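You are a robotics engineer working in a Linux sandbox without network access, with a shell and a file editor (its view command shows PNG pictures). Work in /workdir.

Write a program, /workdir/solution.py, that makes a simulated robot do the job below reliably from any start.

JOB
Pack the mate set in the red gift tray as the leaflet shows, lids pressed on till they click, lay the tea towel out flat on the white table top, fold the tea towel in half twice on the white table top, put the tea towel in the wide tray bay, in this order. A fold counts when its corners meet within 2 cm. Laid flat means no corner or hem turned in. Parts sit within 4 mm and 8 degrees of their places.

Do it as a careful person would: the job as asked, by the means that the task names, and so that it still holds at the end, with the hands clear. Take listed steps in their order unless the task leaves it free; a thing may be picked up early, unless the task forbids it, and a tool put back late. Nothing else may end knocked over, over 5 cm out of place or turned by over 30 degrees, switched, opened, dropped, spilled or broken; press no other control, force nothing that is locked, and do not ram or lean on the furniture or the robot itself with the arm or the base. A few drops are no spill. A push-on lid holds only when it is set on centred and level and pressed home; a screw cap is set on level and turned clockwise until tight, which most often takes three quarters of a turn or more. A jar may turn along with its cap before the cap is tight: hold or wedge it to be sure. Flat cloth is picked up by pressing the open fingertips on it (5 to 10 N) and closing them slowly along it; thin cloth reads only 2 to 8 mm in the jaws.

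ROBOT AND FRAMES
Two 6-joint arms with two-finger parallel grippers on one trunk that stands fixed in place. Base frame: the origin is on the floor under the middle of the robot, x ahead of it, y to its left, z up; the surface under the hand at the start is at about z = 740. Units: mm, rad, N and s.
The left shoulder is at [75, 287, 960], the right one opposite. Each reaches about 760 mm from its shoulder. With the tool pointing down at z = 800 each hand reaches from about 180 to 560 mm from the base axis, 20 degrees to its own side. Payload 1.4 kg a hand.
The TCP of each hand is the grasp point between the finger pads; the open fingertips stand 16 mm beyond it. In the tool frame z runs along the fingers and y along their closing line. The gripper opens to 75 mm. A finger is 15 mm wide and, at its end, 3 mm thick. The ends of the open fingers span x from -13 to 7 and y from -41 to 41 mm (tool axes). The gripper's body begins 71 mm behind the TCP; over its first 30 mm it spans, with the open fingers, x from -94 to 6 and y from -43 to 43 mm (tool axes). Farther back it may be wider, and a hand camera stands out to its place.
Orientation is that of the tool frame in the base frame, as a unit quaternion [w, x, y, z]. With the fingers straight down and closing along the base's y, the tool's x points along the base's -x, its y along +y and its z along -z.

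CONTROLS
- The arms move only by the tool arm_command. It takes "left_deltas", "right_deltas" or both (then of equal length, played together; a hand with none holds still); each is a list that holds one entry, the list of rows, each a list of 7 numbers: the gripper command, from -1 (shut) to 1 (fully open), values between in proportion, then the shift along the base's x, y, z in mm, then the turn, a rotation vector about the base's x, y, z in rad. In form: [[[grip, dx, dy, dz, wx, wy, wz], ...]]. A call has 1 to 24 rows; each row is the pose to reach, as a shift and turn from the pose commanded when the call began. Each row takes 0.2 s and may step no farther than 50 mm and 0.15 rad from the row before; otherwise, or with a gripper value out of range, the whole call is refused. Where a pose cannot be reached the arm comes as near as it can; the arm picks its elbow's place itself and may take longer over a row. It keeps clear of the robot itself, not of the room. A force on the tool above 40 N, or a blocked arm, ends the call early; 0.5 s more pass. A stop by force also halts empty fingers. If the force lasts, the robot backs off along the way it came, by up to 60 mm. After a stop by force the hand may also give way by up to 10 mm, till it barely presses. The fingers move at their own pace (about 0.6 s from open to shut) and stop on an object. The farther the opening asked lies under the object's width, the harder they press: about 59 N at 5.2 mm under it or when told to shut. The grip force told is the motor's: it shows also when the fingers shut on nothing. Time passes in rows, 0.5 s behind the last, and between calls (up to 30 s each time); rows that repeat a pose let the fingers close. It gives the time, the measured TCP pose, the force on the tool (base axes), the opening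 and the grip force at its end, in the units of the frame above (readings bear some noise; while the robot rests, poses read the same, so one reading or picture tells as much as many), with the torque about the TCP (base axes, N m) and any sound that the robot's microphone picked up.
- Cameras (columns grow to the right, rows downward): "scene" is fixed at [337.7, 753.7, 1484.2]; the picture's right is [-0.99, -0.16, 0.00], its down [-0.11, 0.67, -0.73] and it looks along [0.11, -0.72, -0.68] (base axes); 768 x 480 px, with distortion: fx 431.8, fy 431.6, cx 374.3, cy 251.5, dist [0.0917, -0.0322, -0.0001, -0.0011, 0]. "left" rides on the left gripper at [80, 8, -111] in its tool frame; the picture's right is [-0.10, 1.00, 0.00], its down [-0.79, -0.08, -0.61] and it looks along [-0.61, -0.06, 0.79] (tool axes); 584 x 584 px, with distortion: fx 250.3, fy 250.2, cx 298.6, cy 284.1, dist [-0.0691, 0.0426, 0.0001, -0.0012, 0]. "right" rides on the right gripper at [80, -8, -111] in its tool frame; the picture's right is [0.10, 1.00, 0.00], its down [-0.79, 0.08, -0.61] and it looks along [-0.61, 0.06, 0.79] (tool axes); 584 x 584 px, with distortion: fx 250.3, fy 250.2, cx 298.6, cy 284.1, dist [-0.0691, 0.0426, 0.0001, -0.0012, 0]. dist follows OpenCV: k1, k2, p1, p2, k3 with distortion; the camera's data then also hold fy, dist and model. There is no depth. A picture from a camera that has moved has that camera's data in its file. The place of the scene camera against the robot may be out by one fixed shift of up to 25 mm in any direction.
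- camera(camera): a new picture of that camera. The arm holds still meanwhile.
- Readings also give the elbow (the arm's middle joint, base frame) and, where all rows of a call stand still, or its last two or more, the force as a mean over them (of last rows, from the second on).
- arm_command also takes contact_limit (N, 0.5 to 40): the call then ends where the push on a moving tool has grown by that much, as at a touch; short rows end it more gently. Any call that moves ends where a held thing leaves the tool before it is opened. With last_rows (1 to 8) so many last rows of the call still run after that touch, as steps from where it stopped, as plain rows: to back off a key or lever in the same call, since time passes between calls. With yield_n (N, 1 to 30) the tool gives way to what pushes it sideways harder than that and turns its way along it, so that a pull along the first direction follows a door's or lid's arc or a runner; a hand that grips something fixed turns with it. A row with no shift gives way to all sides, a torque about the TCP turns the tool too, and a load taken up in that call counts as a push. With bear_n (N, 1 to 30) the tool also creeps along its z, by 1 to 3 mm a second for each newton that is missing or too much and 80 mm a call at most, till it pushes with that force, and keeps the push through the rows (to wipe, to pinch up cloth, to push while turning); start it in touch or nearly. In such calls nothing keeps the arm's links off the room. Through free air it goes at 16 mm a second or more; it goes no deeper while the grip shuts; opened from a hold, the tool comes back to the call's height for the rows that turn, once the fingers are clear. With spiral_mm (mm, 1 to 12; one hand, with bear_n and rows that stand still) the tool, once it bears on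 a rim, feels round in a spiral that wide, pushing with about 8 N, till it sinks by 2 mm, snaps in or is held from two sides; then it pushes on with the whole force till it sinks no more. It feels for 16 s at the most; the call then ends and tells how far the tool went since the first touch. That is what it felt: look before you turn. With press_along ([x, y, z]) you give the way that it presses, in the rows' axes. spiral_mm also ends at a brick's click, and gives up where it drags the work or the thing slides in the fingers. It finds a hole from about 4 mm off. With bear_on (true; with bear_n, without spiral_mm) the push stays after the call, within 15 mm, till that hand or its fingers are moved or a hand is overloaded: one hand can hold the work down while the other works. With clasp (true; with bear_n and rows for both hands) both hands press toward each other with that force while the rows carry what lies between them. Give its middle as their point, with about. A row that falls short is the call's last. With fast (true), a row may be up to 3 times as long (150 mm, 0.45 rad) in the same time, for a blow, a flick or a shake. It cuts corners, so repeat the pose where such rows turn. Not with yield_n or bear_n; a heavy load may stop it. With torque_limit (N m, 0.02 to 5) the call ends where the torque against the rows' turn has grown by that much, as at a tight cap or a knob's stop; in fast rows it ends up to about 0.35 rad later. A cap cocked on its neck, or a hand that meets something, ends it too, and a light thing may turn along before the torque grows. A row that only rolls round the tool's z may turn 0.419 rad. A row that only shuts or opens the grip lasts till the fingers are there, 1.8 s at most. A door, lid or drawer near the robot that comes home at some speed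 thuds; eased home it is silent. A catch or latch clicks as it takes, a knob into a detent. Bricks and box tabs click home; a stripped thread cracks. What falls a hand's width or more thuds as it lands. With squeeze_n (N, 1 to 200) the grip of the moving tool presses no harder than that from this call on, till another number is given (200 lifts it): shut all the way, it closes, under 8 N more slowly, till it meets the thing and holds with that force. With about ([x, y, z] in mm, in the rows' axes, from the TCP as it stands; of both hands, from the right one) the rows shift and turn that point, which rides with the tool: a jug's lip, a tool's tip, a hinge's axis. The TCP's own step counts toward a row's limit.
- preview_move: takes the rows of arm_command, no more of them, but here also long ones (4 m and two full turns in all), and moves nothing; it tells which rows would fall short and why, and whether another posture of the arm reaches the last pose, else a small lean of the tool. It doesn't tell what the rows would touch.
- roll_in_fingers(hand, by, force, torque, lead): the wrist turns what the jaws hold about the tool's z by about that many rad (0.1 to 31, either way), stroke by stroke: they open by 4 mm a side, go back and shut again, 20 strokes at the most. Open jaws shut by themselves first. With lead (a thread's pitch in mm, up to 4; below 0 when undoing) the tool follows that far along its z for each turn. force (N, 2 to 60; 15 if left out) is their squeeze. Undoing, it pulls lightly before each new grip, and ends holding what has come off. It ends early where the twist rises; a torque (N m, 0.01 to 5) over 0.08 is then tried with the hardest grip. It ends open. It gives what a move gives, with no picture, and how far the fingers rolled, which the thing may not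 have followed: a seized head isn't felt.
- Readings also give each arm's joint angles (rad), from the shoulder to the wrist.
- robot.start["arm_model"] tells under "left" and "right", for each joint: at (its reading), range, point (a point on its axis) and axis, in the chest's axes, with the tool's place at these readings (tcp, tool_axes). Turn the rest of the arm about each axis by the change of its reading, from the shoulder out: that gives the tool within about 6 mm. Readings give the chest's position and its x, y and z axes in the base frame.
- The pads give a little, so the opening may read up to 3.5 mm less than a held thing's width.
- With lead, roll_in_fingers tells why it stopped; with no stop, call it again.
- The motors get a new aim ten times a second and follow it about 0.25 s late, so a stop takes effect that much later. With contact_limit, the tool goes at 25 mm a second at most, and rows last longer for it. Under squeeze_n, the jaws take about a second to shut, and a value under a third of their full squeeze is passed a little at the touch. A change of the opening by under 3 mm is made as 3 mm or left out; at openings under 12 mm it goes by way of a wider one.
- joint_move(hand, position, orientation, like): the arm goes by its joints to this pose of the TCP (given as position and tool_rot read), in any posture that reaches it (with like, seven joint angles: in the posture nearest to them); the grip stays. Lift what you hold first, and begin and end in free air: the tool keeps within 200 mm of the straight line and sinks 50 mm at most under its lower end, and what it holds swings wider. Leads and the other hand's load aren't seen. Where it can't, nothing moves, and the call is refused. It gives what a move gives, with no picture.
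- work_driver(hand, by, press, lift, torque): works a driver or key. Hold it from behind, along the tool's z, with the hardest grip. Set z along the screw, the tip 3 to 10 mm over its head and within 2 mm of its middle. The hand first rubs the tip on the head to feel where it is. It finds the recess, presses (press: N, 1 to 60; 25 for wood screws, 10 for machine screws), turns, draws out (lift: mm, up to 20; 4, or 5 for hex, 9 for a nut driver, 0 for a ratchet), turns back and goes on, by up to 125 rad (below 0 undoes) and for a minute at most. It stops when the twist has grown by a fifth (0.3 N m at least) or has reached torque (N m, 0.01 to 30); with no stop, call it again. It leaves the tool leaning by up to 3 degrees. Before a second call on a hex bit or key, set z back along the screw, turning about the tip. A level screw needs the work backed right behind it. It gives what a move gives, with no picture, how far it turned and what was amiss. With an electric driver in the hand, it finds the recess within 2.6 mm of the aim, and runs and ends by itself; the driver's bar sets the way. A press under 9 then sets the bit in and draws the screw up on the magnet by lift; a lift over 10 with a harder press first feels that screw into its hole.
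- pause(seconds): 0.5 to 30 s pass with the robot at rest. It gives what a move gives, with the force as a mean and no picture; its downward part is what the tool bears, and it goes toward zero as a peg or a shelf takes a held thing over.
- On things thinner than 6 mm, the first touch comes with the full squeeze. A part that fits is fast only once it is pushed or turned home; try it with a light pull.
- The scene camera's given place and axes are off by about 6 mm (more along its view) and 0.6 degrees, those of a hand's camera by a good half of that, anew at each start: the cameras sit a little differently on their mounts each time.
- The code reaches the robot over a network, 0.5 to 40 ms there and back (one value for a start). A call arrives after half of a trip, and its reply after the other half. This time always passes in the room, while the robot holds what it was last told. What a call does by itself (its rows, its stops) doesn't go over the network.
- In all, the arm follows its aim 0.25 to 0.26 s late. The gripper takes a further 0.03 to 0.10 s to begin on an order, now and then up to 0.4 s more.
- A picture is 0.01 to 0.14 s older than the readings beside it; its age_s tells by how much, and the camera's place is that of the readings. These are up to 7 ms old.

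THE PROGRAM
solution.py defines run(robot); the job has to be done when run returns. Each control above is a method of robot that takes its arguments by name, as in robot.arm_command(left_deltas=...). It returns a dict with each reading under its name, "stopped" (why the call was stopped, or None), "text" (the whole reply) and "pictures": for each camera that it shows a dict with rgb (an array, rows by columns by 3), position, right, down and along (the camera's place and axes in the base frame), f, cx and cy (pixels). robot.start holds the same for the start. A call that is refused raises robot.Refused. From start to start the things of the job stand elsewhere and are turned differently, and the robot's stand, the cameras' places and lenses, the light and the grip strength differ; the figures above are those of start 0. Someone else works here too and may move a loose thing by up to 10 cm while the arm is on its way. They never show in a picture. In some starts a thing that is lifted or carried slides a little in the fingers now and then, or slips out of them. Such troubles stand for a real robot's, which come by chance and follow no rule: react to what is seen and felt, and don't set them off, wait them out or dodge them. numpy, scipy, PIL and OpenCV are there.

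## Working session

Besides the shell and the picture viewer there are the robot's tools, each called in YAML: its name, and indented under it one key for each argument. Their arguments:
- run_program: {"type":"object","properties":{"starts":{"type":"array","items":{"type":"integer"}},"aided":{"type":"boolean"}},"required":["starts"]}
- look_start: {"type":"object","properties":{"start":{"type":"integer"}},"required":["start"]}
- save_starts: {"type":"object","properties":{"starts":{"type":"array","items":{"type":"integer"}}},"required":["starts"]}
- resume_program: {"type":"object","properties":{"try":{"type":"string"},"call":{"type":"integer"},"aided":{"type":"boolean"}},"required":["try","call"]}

Start 0 reads:
time_s: 0.0
left_position: [253.3, 99.6, 1019.3]
left_tool_rot: [-0.001, 0.002, 1.0, -0.006]
left_wrist_force: [-1.1, 1.0, -0.7]
left_moment: [-0.02, -0.02, -0.01]
left_opening: 75.1
left_grasp_force: 0.0
left_joint angles: [0.696, 0.152, 0.0, 1.506, 1.478, 1.56, 0.693]
left_elbow: [105.8, 262.0, 1221.2]
right_position: [247.5, -487.4, 974.0]
right_tool_rot: [0.001, 0.002, 1.0, -0.005]
right_wrist_force: [0.0, -0.2, 0.3]
right_moment: [-0.02, 0.0, -0.01]
right_opening: 75.1
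right_grasp_force: 0.0
right_joint angles: [-0.675, 0.091, 0.0, 1.754, 1.288, 1.578, -0.672]
right_elbow: [94.1, -326.8, 1222.8]
chest position: [-0.1, -0.1, 959.9]
chest axes: [[1.0, 0.0, 0.0], [0.0, 1.0, 0.0], [0.0, 0.0, 1.0]]
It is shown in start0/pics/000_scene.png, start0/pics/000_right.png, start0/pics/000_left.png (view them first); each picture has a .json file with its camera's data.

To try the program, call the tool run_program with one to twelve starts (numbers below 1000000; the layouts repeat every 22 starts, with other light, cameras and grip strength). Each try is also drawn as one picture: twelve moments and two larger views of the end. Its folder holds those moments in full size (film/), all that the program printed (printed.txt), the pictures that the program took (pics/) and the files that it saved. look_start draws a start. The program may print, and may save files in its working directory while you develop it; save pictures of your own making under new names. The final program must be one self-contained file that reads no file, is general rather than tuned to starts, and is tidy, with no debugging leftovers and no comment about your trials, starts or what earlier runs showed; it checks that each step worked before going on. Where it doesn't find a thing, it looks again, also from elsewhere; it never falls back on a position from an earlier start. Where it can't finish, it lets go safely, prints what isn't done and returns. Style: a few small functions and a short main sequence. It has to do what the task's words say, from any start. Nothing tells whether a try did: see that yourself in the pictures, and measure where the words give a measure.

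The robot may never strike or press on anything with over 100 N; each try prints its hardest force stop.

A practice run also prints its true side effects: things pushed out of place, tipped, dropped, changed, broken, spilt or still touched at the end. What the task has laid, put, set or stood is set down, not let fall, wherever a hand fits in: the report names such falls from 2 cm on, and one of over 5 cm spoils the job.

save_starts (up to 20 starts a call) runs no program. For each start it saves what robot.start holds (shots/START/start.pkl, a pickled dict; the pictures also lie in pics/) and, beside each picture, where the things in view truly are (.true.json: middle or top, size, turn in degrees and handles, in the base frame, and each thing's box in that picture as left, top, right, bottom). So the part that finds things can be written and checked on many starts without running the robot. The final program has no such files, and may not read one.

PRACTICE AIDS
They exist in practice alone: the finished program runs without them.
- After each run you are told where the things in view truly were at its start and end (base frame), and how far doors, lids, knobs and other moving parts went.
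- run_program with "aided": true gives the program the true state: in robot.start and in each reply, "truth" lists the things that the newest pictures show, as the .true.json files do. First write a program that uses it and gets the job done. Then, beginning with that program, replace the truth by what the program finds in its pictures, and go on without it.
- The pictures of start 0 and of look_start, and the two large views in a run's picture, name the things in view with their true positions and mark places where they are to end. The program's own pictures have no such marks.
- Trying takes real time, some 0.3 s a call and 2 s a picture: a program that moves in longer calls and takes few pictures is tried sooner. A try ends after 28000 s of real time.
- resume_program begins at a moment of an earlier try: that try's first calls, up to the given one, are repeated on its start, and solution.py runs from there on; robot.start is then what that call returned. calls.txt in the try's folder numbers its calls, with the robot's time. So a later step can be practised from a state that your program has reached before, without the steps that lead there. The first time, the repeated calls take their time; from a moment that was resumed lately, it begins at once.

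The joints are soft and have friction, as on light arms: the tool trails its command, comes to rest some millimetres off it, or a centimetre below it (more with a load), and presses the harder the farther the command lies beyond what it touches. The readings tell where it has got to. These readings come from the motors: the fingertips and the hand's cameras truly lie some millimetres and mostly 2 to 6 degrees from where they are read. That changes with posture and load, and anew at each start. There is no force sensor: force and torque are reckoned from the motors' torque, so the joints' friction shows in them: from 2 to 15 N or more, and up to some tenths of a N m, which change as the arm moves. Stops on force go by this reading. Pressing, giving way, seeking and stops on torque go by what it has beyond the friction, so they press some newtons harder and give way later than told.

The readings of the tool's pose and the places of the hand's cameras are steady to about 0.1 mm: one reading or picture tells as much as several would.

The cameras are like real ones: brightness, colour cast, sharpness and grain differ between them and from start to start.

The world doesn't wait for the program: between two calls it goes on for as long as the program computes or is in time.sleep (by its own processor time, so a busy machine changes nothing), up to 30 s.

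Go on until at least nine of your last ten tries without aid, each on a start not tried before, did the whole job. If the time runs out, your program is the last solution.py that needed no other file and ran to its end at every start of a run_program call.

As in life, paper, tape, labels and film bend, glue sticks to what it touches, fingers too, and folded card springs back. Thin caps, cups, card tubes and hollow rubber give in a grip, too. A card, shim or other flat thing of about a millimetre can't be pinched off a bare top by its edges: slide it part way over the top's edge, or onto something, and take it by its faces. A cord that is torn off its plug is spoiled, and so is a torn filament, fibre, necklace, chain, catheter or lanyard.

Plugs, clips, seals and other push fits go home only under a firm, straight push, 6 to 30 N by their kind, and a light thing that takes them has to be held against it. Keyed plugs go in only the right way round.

```bash
cd /workdir; ls -laR . | head -50; cat start0/pics/*.json; nproc; free -g; python3 -V
```

```text
.:
total 16
drwxr-xr-x  4 agent agent 4096 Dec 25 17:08 .
drwxr-xr-x 22 root  root  4096 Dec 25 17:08 ..
drwxr-xr-x  2 agent agent 4096 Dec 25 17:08 pics
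drwxr-xr-x  3 agent agent 4096 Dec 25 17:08 start0

./pics:
total 8
drwxr-xr-x 2 agent agent 4096 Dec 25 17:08 .
drwxr-xr-x 4 agent agent 4096 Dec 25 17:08 ..

./start0:
total 12
drwxr-xr-x 3 agent agent 4096 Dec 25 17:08 .
drwxr-xr-x 4 agent agent 4096 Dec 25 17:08 ..
drwxr-xr-x 2 agent agent 4096 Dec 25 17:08 pics

./start0/pics:
total 1388
drwxr-xr-x 2 agent agent   4096 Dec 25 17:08 .
drwxr-xr-x 3 agent agent   4096 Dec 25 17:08 ..
-rw-r--r-- 1 agent agent    277 Jan  1  1970 000_left.json
-rw-r--r-- 1 agent agent 409537 Jan  1  1970 000_left.png
-rw-r--r-- 1 agent agent    275 Jan  1  1970 000_right.json
-rw-r--r-- 1 agent agent 423627 Jan  1  1970 000_right.png
-rw-r--r-- 1 agent agent    277 Jan  1  1970 000_scene.json
-rw-r--r-- 1 agent agent 562943 Jan  1  1970 000_scene.png
{"position": [174.6, 109.1, 1130.9], "right": [0.1019, 0.9947, -0.0108], "down": [0.7885, -0.0742, 0.6107], "along": [0.6067, -0.0707, -0.7918], "f": 250.3, "cx": 298.6, "cy": 284.1, "fy": 250.2, "dist": [-0.0691, 0.0426, 0.0001, -0.0012, 0], "model": "radial", "age_s": 0.031}{"position": [167.6, -493.2, 1084.4], "right": [-0.0935, 0.9955, -0.0091], "down": [0.7871, 0.0796, 0.6116], "along": [0.6097, 0.05, -0.7911], "f": 250.3, "cx": 298.6, "cy": 284.1, "fy": 250.2, "dist": [-0.0691, 0.0426, 0.0001, -0.0012, 0], "model": "radial", "age_s": 0.021}{"position": [337.7, 753.7, 1484.2], "right": [-0.9877, -0.1565, 0.0], "down": [-0.1067, 0.6733, -0.7316], "along": [0.1145, -0.7226, -0.6817], "f": 431.8, "cx": 374.3, "cy": 251.5, "fy": 431.6, "dist": [0.0917, -0.0322, -0.0001, -0.0011, 0], "model": "radial", "age_s": 0.023}2
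               total        used        free      shared  buff/cache   available
Mem:               3           0           3           0           0           3
Swap:              0           0           0
Python 3.13.15
```

View /workdir/start0/pics/000_scene.png

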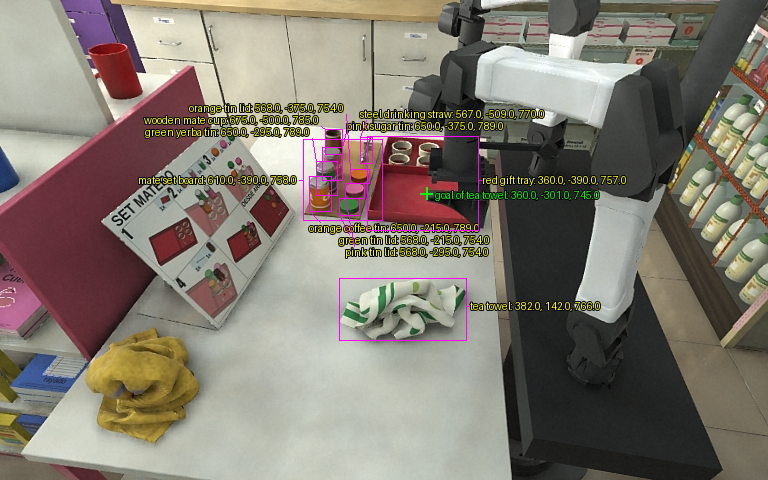

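View /workdir/start0/pics/000_left.png

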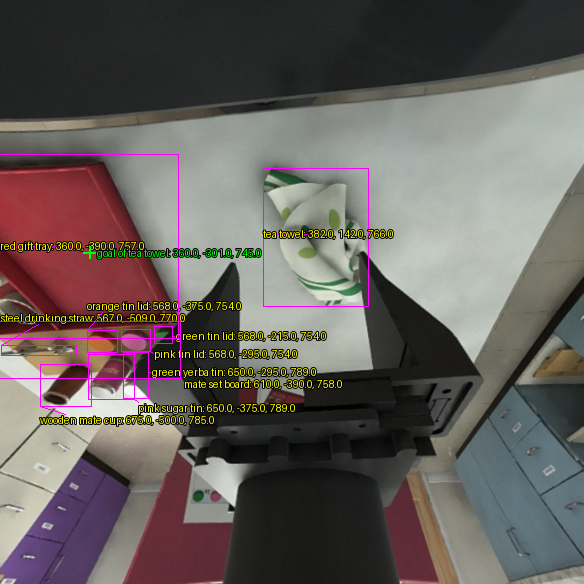

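View /workdir/start0/pics/000_right.png

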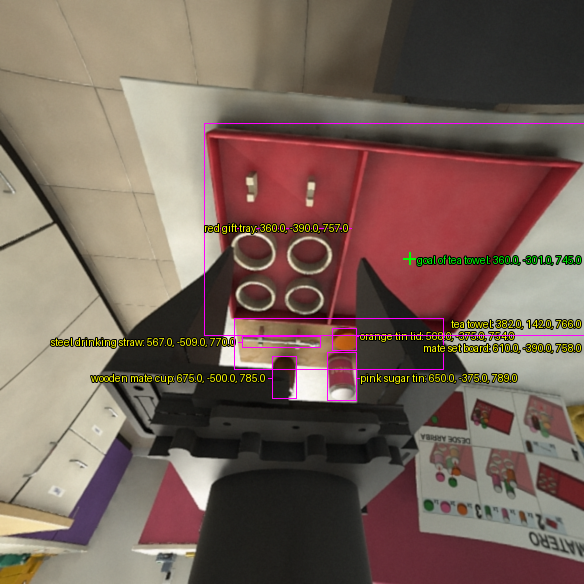

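save_starts:
  starts: [0,1,2,3,4,5,6,7,8,9,10,11,12,13,14,15,16,17,18,19]

```text
shots/0: start.pkl, pics/000_scene.true.json, pics/000_right.true.json, pics/000_left.true.json
shots/1: start.pkl, pics/000_scene.true.json, pics/000_right.true.json, pics/000_left.true.json
shots/2: start.pkl, pics/000_scene.true.json, pics/000_right.true.json, pics/000_left.true.json
shots/3: start.pkl, pics/000_scene.true.json, pics/000_right.true.json, pics/000_left.true.json
shots/4: start.pkl, pics/000_scene.true.json, pics/000_right.true.json, pics/000_left.true.json
shots/5: start.pkl, pics/000_scene.true.json, pics/000_right.true.json, pics/000_left.true.json
shots/6: start.pkl, pics/000_scene.true.json, pics/000_right.true.json, pics/000_left.true.json
shots/7: start.pkl, pics/000_scene.true.json, pics/000_right.true.json, pics/000_left.true.json
shots/8: start.pkl, pics/000_scene.true.json, pics/000_right.true.json, pics/000_left.true.json
shots/9: start.pkl, pics/000_scene.true.json, pics/000_right.true.json, pics/000_left.true.json
shots/10: start.pkl, pics/000_scene.true.json, pics/000_right.true.json, pics/000_left.true.json
shots/11: start.pkl, pics/000_scene.true.json, pics/000_right.true.json, pics/000_left.true.json
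shots/12: start.pkl, pics/000_scene.true.json, pics/000_right.true.json, pics/000_left.true.json
shots/13: start.pkl, pics/000_scene.true.json, pics/000_right.true.json, pics/000_left.true.json
shots/14: start.pkl, pics/000_scene.true.json, pics/000_right.true.json, pics/000_left.true.json
shots/15: start.pkl, pics/000_scene.true.json, pics/000_right.true.json, pics/000_left.true.json
shots/16: start.pkl, pics/000_scene.true.json, pics/000_right.true.json, pics/000_left.true.json
shots/17: start.pkl, pics/000_scene.true.json, pics/000_right.true.json, pics/000_left.true.json
shots/18: start.pkl, pics/000_scene.true.json, pics/000_right.true.json, pics/000_left.true.json
shots/19: start.pkl, pics/000_scene.true.json, pics/000_right.true.json, pics/000_left.true.json
```

save_starts:
  starts: [20,21,22,23,24,25,26,27,28,29,30,31,32,33,34,35,36,37,38,39]

```text
shots/20: start.pkl, pics/000_scene.true.json, pics/000_right.true.json, pics/000_left.true.json
shots/21: start.pkl, pics/000_scene.true.json, pics/000_right.true.json, pics/000_left.true.json
shots/22: start.pkl, pics/000_scene.true.json, pics/000_right.true.json, pics/000_left.true.json
shots/23: start.pkl, pics/000_scene.true.json, pics/000_right.true.json, pics/000_left.true.json
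shots/24: start.pkl, pics/000_scene.true.json, pics/000_right.true.json, pics/000_left.true.json
shots/25: start.pkl, pics/000_scene.true.json, pics/000_right.true.json, pics/000_left.true.json
shots/26: start.pkl, pics/000_scene.true.json, pics/000_right.true.json, pics/000_left.true.json
shots/27: start.pkl, pics/000_scene.true.json, pics/000_right.true.json, pics/000_left.true.json
shots/28: start.pkl, pics/000_scene.true.json, pics/000_right.true.json, pics/000_left.true.json
shots/29: start.pkl, pics/000_scene.true.json, pics/000_right.true.json, pics/000_left.true.json
shots/30: start.pkl, pics/000_scene.true.json, pics/000_right.true.json, pics/000_left.true.json
shots/31: start.pkl, pics/000_scene.true.json, pics/000_right.true.json, pics/000_left.true.json
shots/32: start.pkl, pics/000_scene.true.json, pics/000_right.true.json, pics/000_left.true.json
shots/33: start.pkl, pics/000_scene.true.json, pics/000_right.true.json, pics/000_left.true.json
shots/34: start.pkl, pics/000_scene.true.json, pics/000_right.true.json, pics/000_left.true.json
shots/35: start.pkl, pics/000_scene.true.json, pics/000_right.true.json, pics/000_left.true.json
shots/36: start.pkl, pics/000_scene.true.json, pics/000_right.true.json, pics/000_left.true.json
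shots/37: start.pkl, pics/000_scene.true.json, pics/000_right.true.json, pics/000_left.true.json
shots/38: start.pkl, pics/000_scene.true.json, pics/000_right.true.json, pics/000_left.true.json
shots/39: start.pkl, pics/000_scene.true.json, pics/000_right.true.json, pics/000_left.true.json
```

```bash
cd /workdir; ls -la shots/0 shots/0/pics; cat shots/0/pics/000_scene.true.json; echo; python3 -c "
import pickle
s=pickle.load(open('shots/0/start.pkl','rb'))
for k,v in s.items():
    if k=='pictures':
        for c,p in v.items():
            print(c,{a:(b if a!='rgb' else b.shape) for a,b in p.items()})
    else: print(k,':',v)
"; pip list 2>/dev/null; which gcc g++ cc
```

```text
shots/0:
total 3096
drwxr-xr-x  3 agent agent    4096 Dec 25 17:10 .
drwxr-xr-x 42 agent agent    4096 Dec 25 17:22 ..
drwxr-xr-x  2 agent agent    4096 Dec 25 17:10 pics
-rw-r--r--  1 agent agent 3157248 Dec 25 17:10 start.pkl

shots/0/pics:
total 1416
drwxr-xr-x 2 agent agent   4096 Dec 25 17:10 .
drwxr-xr-x 3 agent agent   4096 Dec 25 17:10 ..
-rw-r--r-- 1 agent agent    277 Jan  1  1970 000_left.json
-rw-r--r-- 1 agent agent 412137 Jan  1  1970 000_left.png
-rw-r--r-- 1 agent agent   2266 Jan  1  1970 000_left.true.json
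-rw-r--r-- 1 agent agent    275 Jan  1  1970 000_right.json
-rw-r--r-- 1 agent agent 430976 Jan  1  1970 000_right.png
-rw-r--r-- 1 agent agent   2187 Jan  1  1970 000_right.true.json
-rw-r--r-- 1 agent agent    277 Jan  1  1970 000_scene.json
-rw-r--r-- 1 agent agent 567274 Jan  1  1970 000_scene.png
-rw-r--r-- 1 agent agent   2303 Jan  1  1970 000_scene.true.json
{"time_s": 0.0, "things": [{"name": "green yerba tin", "centre": [650.0, -295.0, 789.0], "size": [55.0, 55.0, 86.0], "yaw": -90.0, "tilt": 0, "foot_top_z": [746.0, 831.0], "box": [316, 161, 337, 195]}, {"name": "pink sugar tin", "centre": [650.0, -375.0, 789.0], "size": [55.0, 55.0, 86.0], "yaw": -90.0, "tilt": 0, "foot_top_z": [746.0, 831.0], "box": [322, 147, 342, 180]}, {"name": "orange coffee tin", "centre": [650.0, -215.0, 789.0], "size": [55.0, 55.0, 86.0], "yaw": -90.0, "tilt": 0, "foot_top_z": [746.0, 831.0], "box": [309, 176, 331, 211]}, {"name": "wooden mate cup", "centre": [675.0, -500.0, 785.0], "size": [55.0, 52.0, 79.0], "yaw": 43.0, "tilt": 0, "foot_top_z": [746.0, 825.0], "box": [325, 129, 342, 154]}, {"name": "steel drinking straw", "centre": [567.0, -509.0, 770.0], "size": [155.0, 15.0, 15.0], "yaw": -90.0, "tilt": 9, "foot_top_z": [761.0, 779.0], "box": [360, 137, 372, 163]}, {"name": "green tin lid", "centre": [568.0, -215.0, 754.0], "size": [56.0, 56.0, 16.0], "yaw": -90.0, "tilt": 0, "foot_top_z": [746.0, 762.0], "box": [339, 198, 359, 215]}, {"name": "pink tin lid", "centre": [568.0, -295.0, 754.0], "size": [56.0, 56.0, 16.0], "yaw": -90.0, "tilt": 0, "foot_top_z": [746.0, 762.0], "box": [345, 183, 364, 198]}, {"name": "orange tin lid", "centre": [568.0, -375.0, 754.0], "size": [56.0, 56.0, 16.0], "yaw": -90.0, "tilt": 0, "foot_top_z": [746.0, 762.0], "box": [350, 169, 369, 183]}, {"name":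 "tea towel", "centre": [382.0, 142.0, 766.0], "corners": [[271.0, 172.0, 760.0], [258.0, 53.0, 750.0], [499.0, 138.0, 757.0], [512.0, 183.0, 741.0]], "top_z": 822.0, "own_corners": [[357.0, 121.0, 741.0], [512.0, 183.0, 741.0], [450.0, 93.0, 749.0], [258.0, 61.0, 741.0]], "lies_open": 0.17, "box": [339, 278, 466, 340]}, {"name": "white table top", "top": [570.0, -90.0, 740.0], "size": [1210.0, 790.0], "yaw": -90.0}, {"name": "wide tray bay", "top": [360.0, -301.0, 745.0], "size": [234.0, 290.0], "yaw": -90.0}, {"name": "red gift tray", "centre": [360.0, -390.0, 757.0], "size": [425.0, 300.0, 35.0], "yaw": -90.0, "tilt": 0, "foot_top_z": [740.0, 775.0], "box": [367, 136, 478, 230]}, {"name": "mate set board", "centre": [610.0, -390.0, 758.0], "size": [430.0, 160.0, 36.0], "yaw": -90.0, "tilt": 0, "foot_top_z": [740.0, 776.0], "box": [303, 139, 382, 220]}]}
stopped : None
text : time_s: 0.0
left_position: [253.3, 99.6, 1019.3]
left_tool_rot: [-0.001, 0.002, 1.0, -0.006]
left_wrist_force: [-1.1, 1.0, -0.7]
left_moment: [-0.02, -0.02, -0.01]
left_opening: 75.1
left_grasp_force: 0.0
left_joint angles: [0.696, 0.152, 0.0, 1.506, 1.478, 1.56, 0.693]
left_elbow: [105.8, 262.0, 1221.2]
right_position: [247.5, -487.4, 974.0]
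right_tool_rot: [0.001, 0.002, 1.0, -0.005]
right_wrist_force: [0.0, -0.2, 0.3]
right_moment: [-0.02, 0.0, -0.01]
right_opening: 75.1
right_grasp_force: 0.0
right_joint angles: [-0.675, 0.091, 0.0, 1.754, 1.288, 1.578, -0.672]
right_elbow: [94.1, -326.8, 1222.8]
chest position: [-0.1, -0.1, 959.9]
chest axes: [[1.0, 0.0, 0.0], [0.0, 1.0, 0.0], [0.0, 0.0, 1.0]]
time_s : 0.0
left_position : [253.3, 99.6, 1019.3]
left_tool_rot : [-0.001, 0.002, 1.0, -0.006]
left_wrist_force : [-1.1, 1.0, -0.7]
left_moment : [-0.02, -0.02, -0.01]
left_opening : 75.1
left_grasp_force : 0.0
left_joint angles : [0.696, 0.152, 0.0, 1.506, 1.478, 1.56, 0.693]
left_elbow : [105.8, 262.0, 1221.2]
right_position : [247.5, -487.4, 974.0]
right_tool_rot : [0.001, 0.002, 1.0, -0.005]
right_wrist_force : [0.0, -0.2, 0.3]
right_moment : [-0.02, 0.0, -0.01]
right_opening : 75.1
right_grasp_force : 0.0
right_joint angles : [-0.675, 0.091, 0.0, 1.754, 1.288, 1.578, -0.672]
right_elbow : [94.1, -326.8, 1222.8]
chest position : [-0.1, -0.1, 959.9]
chest axes : [[1.0, 0.0, 0.0], [0.0, 1.0, 0.0], [0.0, 0.0, 1.0]]
scene {'position': array([ 337.7,  753.7, 1484.2]), 'right': array([-0.9877, -0.1565,  0.    ]), 'down': array([-0.1067,  0.6733, -0.7316]), 'along': array([ 0.1145, -0.7226, -0.6817]), 'f': 431.8, 'cx': 374.3, 'cy': 251.5, 'fy': 431.6, 'dist': array([ 0.0917, -0.0322, -0.0001, -0.0011,  0.    ]), 'model': 'radial', 'age_s': 0.023, 'rgb': (480, 768, 3)}
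right {'position': array([ 167.6, -493.2, 1084.4]), 'right': array([-0.0935,  0.9955, -0.0091]), 'down': array([0.7871, 0.0796, 0.6116]), 'along': array([ 0.6097,  0.05  , -0.7911]), 'f': 250.3, 'cx': 298.6, 'cy': 284.1, 'fy': 250.2, 'dist': array([-0.0691,  0.0426,  0.0001, -0.0012,  0.    ]), 'model': 'radial', 'age_s': 0.021, 'rgb': (584, 584, 3)}
left {'position': array([ 174.6,  109.1, 1130.9]), 'right': array([ 0.1019,  0.9947, -0.0108]), 'down': array([ 0.7885, -0.0742,  0.6107]), 'along': array([ 0.6067, -0.0707, -0.7918]), 'f': 250.3, 'cx': 298.6, 'cy': 284.1, 'fy': 250.2, 'dist': array([-0.0691,  0.0426,  0.0001, -0.0012,  0.    ]), 'model': 'radial', 'age_s': 0.031, 'rgb': (584, 584, 3)}
arm_model : {'left': {'at': [0.69656, 0.15167, 0.0, 1.50604, 1.47742, 1.5605, 0.69237], 'range': [[-2.58309, 3.01942], [-1.53589, 2.05949], [0.0, 0.0], [0.03491, 3.05433], [-1.53589, 1.53589], [0.03491, 3.10669], [-2.05949, 2.05949]], 'point': [[60.0, 300.0, -40.9], [75.3, 287.1, 0.0], [75.3, 287.1, 0.0], [105.9, 261.6, 261.0], [297.1, 101.6, 299.5], [327.8, 76.0, 225.8], [297.5, 100.9, 190.2]], 'axis': [[0.0, 0.0, -1.0], [0.6416, 0.7671, 0.0], [0.0, 0.0, 0.0], [0.6416, 0.7671, 0.0], [0.6416, 0.7671, 0.0], [0.767, -0.6416, 0.0065], [0.0016, 0.0121, 0.9999]], 'slides': [False, False, False, False, False, False, False], 'tcp': [253.2, 99.5, 59.3], 'tool_axes': [[-1.0, 0.0042, 0.0016], [0.0042, 0.9999, -0.0121], [-0.0016, -0.0121, -0.9999]]}, 'right': {'at': [-0.67597, 0.09076, 0.0, 1.75423, 1.28858, 1.57813, -0.67248], 'range': [[-2.58309, 3.01942], [-1.53589, 2.05949], [0.0, 0.0], [0.03491, 3.05433], [-1.53589, 1.53589], [0.03491, 3.10669], [-2.05949, 2.05949]], 'point': [[60.0, -300.0, -40.9], [75.6, -312.5, 0.0], [75.6, -312.5, 0.0], [94.3, -327.5, 262.9], [290.9, -485.2, 254.3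], [322.2, -510.3, 180.6], [291.4, -486.0, 145.0]], 'axis': [[0.0, 0.0, 1.0], [0.6257, 0.7801, 0.0], [0.0, 0.0, 0.0], [0.6257, 0.7801, 0.0], [0.6257, 0.7801, 0.0], [-0.78, 0.6257, -0.0079], [0.0016, -0.0107, -0.9999]], 'slides': [False, False, False, False, False, False, False], 'tcp': [247.6, -487.2, 14.0], 'tool_axes': [[-1.0, 0.0036, -0.0016], [0.0037, 0.9999, -0.0107], [0.0016, -0.0107, -0.9999]]}}which: no gcc in (/usr/local/sbin:/usr/local/bin:/usr/sbin:/usr/bin:/sbin:/bin)
which: no g++ in (/usr/local/sbin:/usr/local/bin:/usr/sbin:/usr/bin:/sbin:/bin)
which: no cc in (/usr/local/sbin:/usr/local/bin:/usr/sbin:/usr/bin:/sbin:/bin)
```

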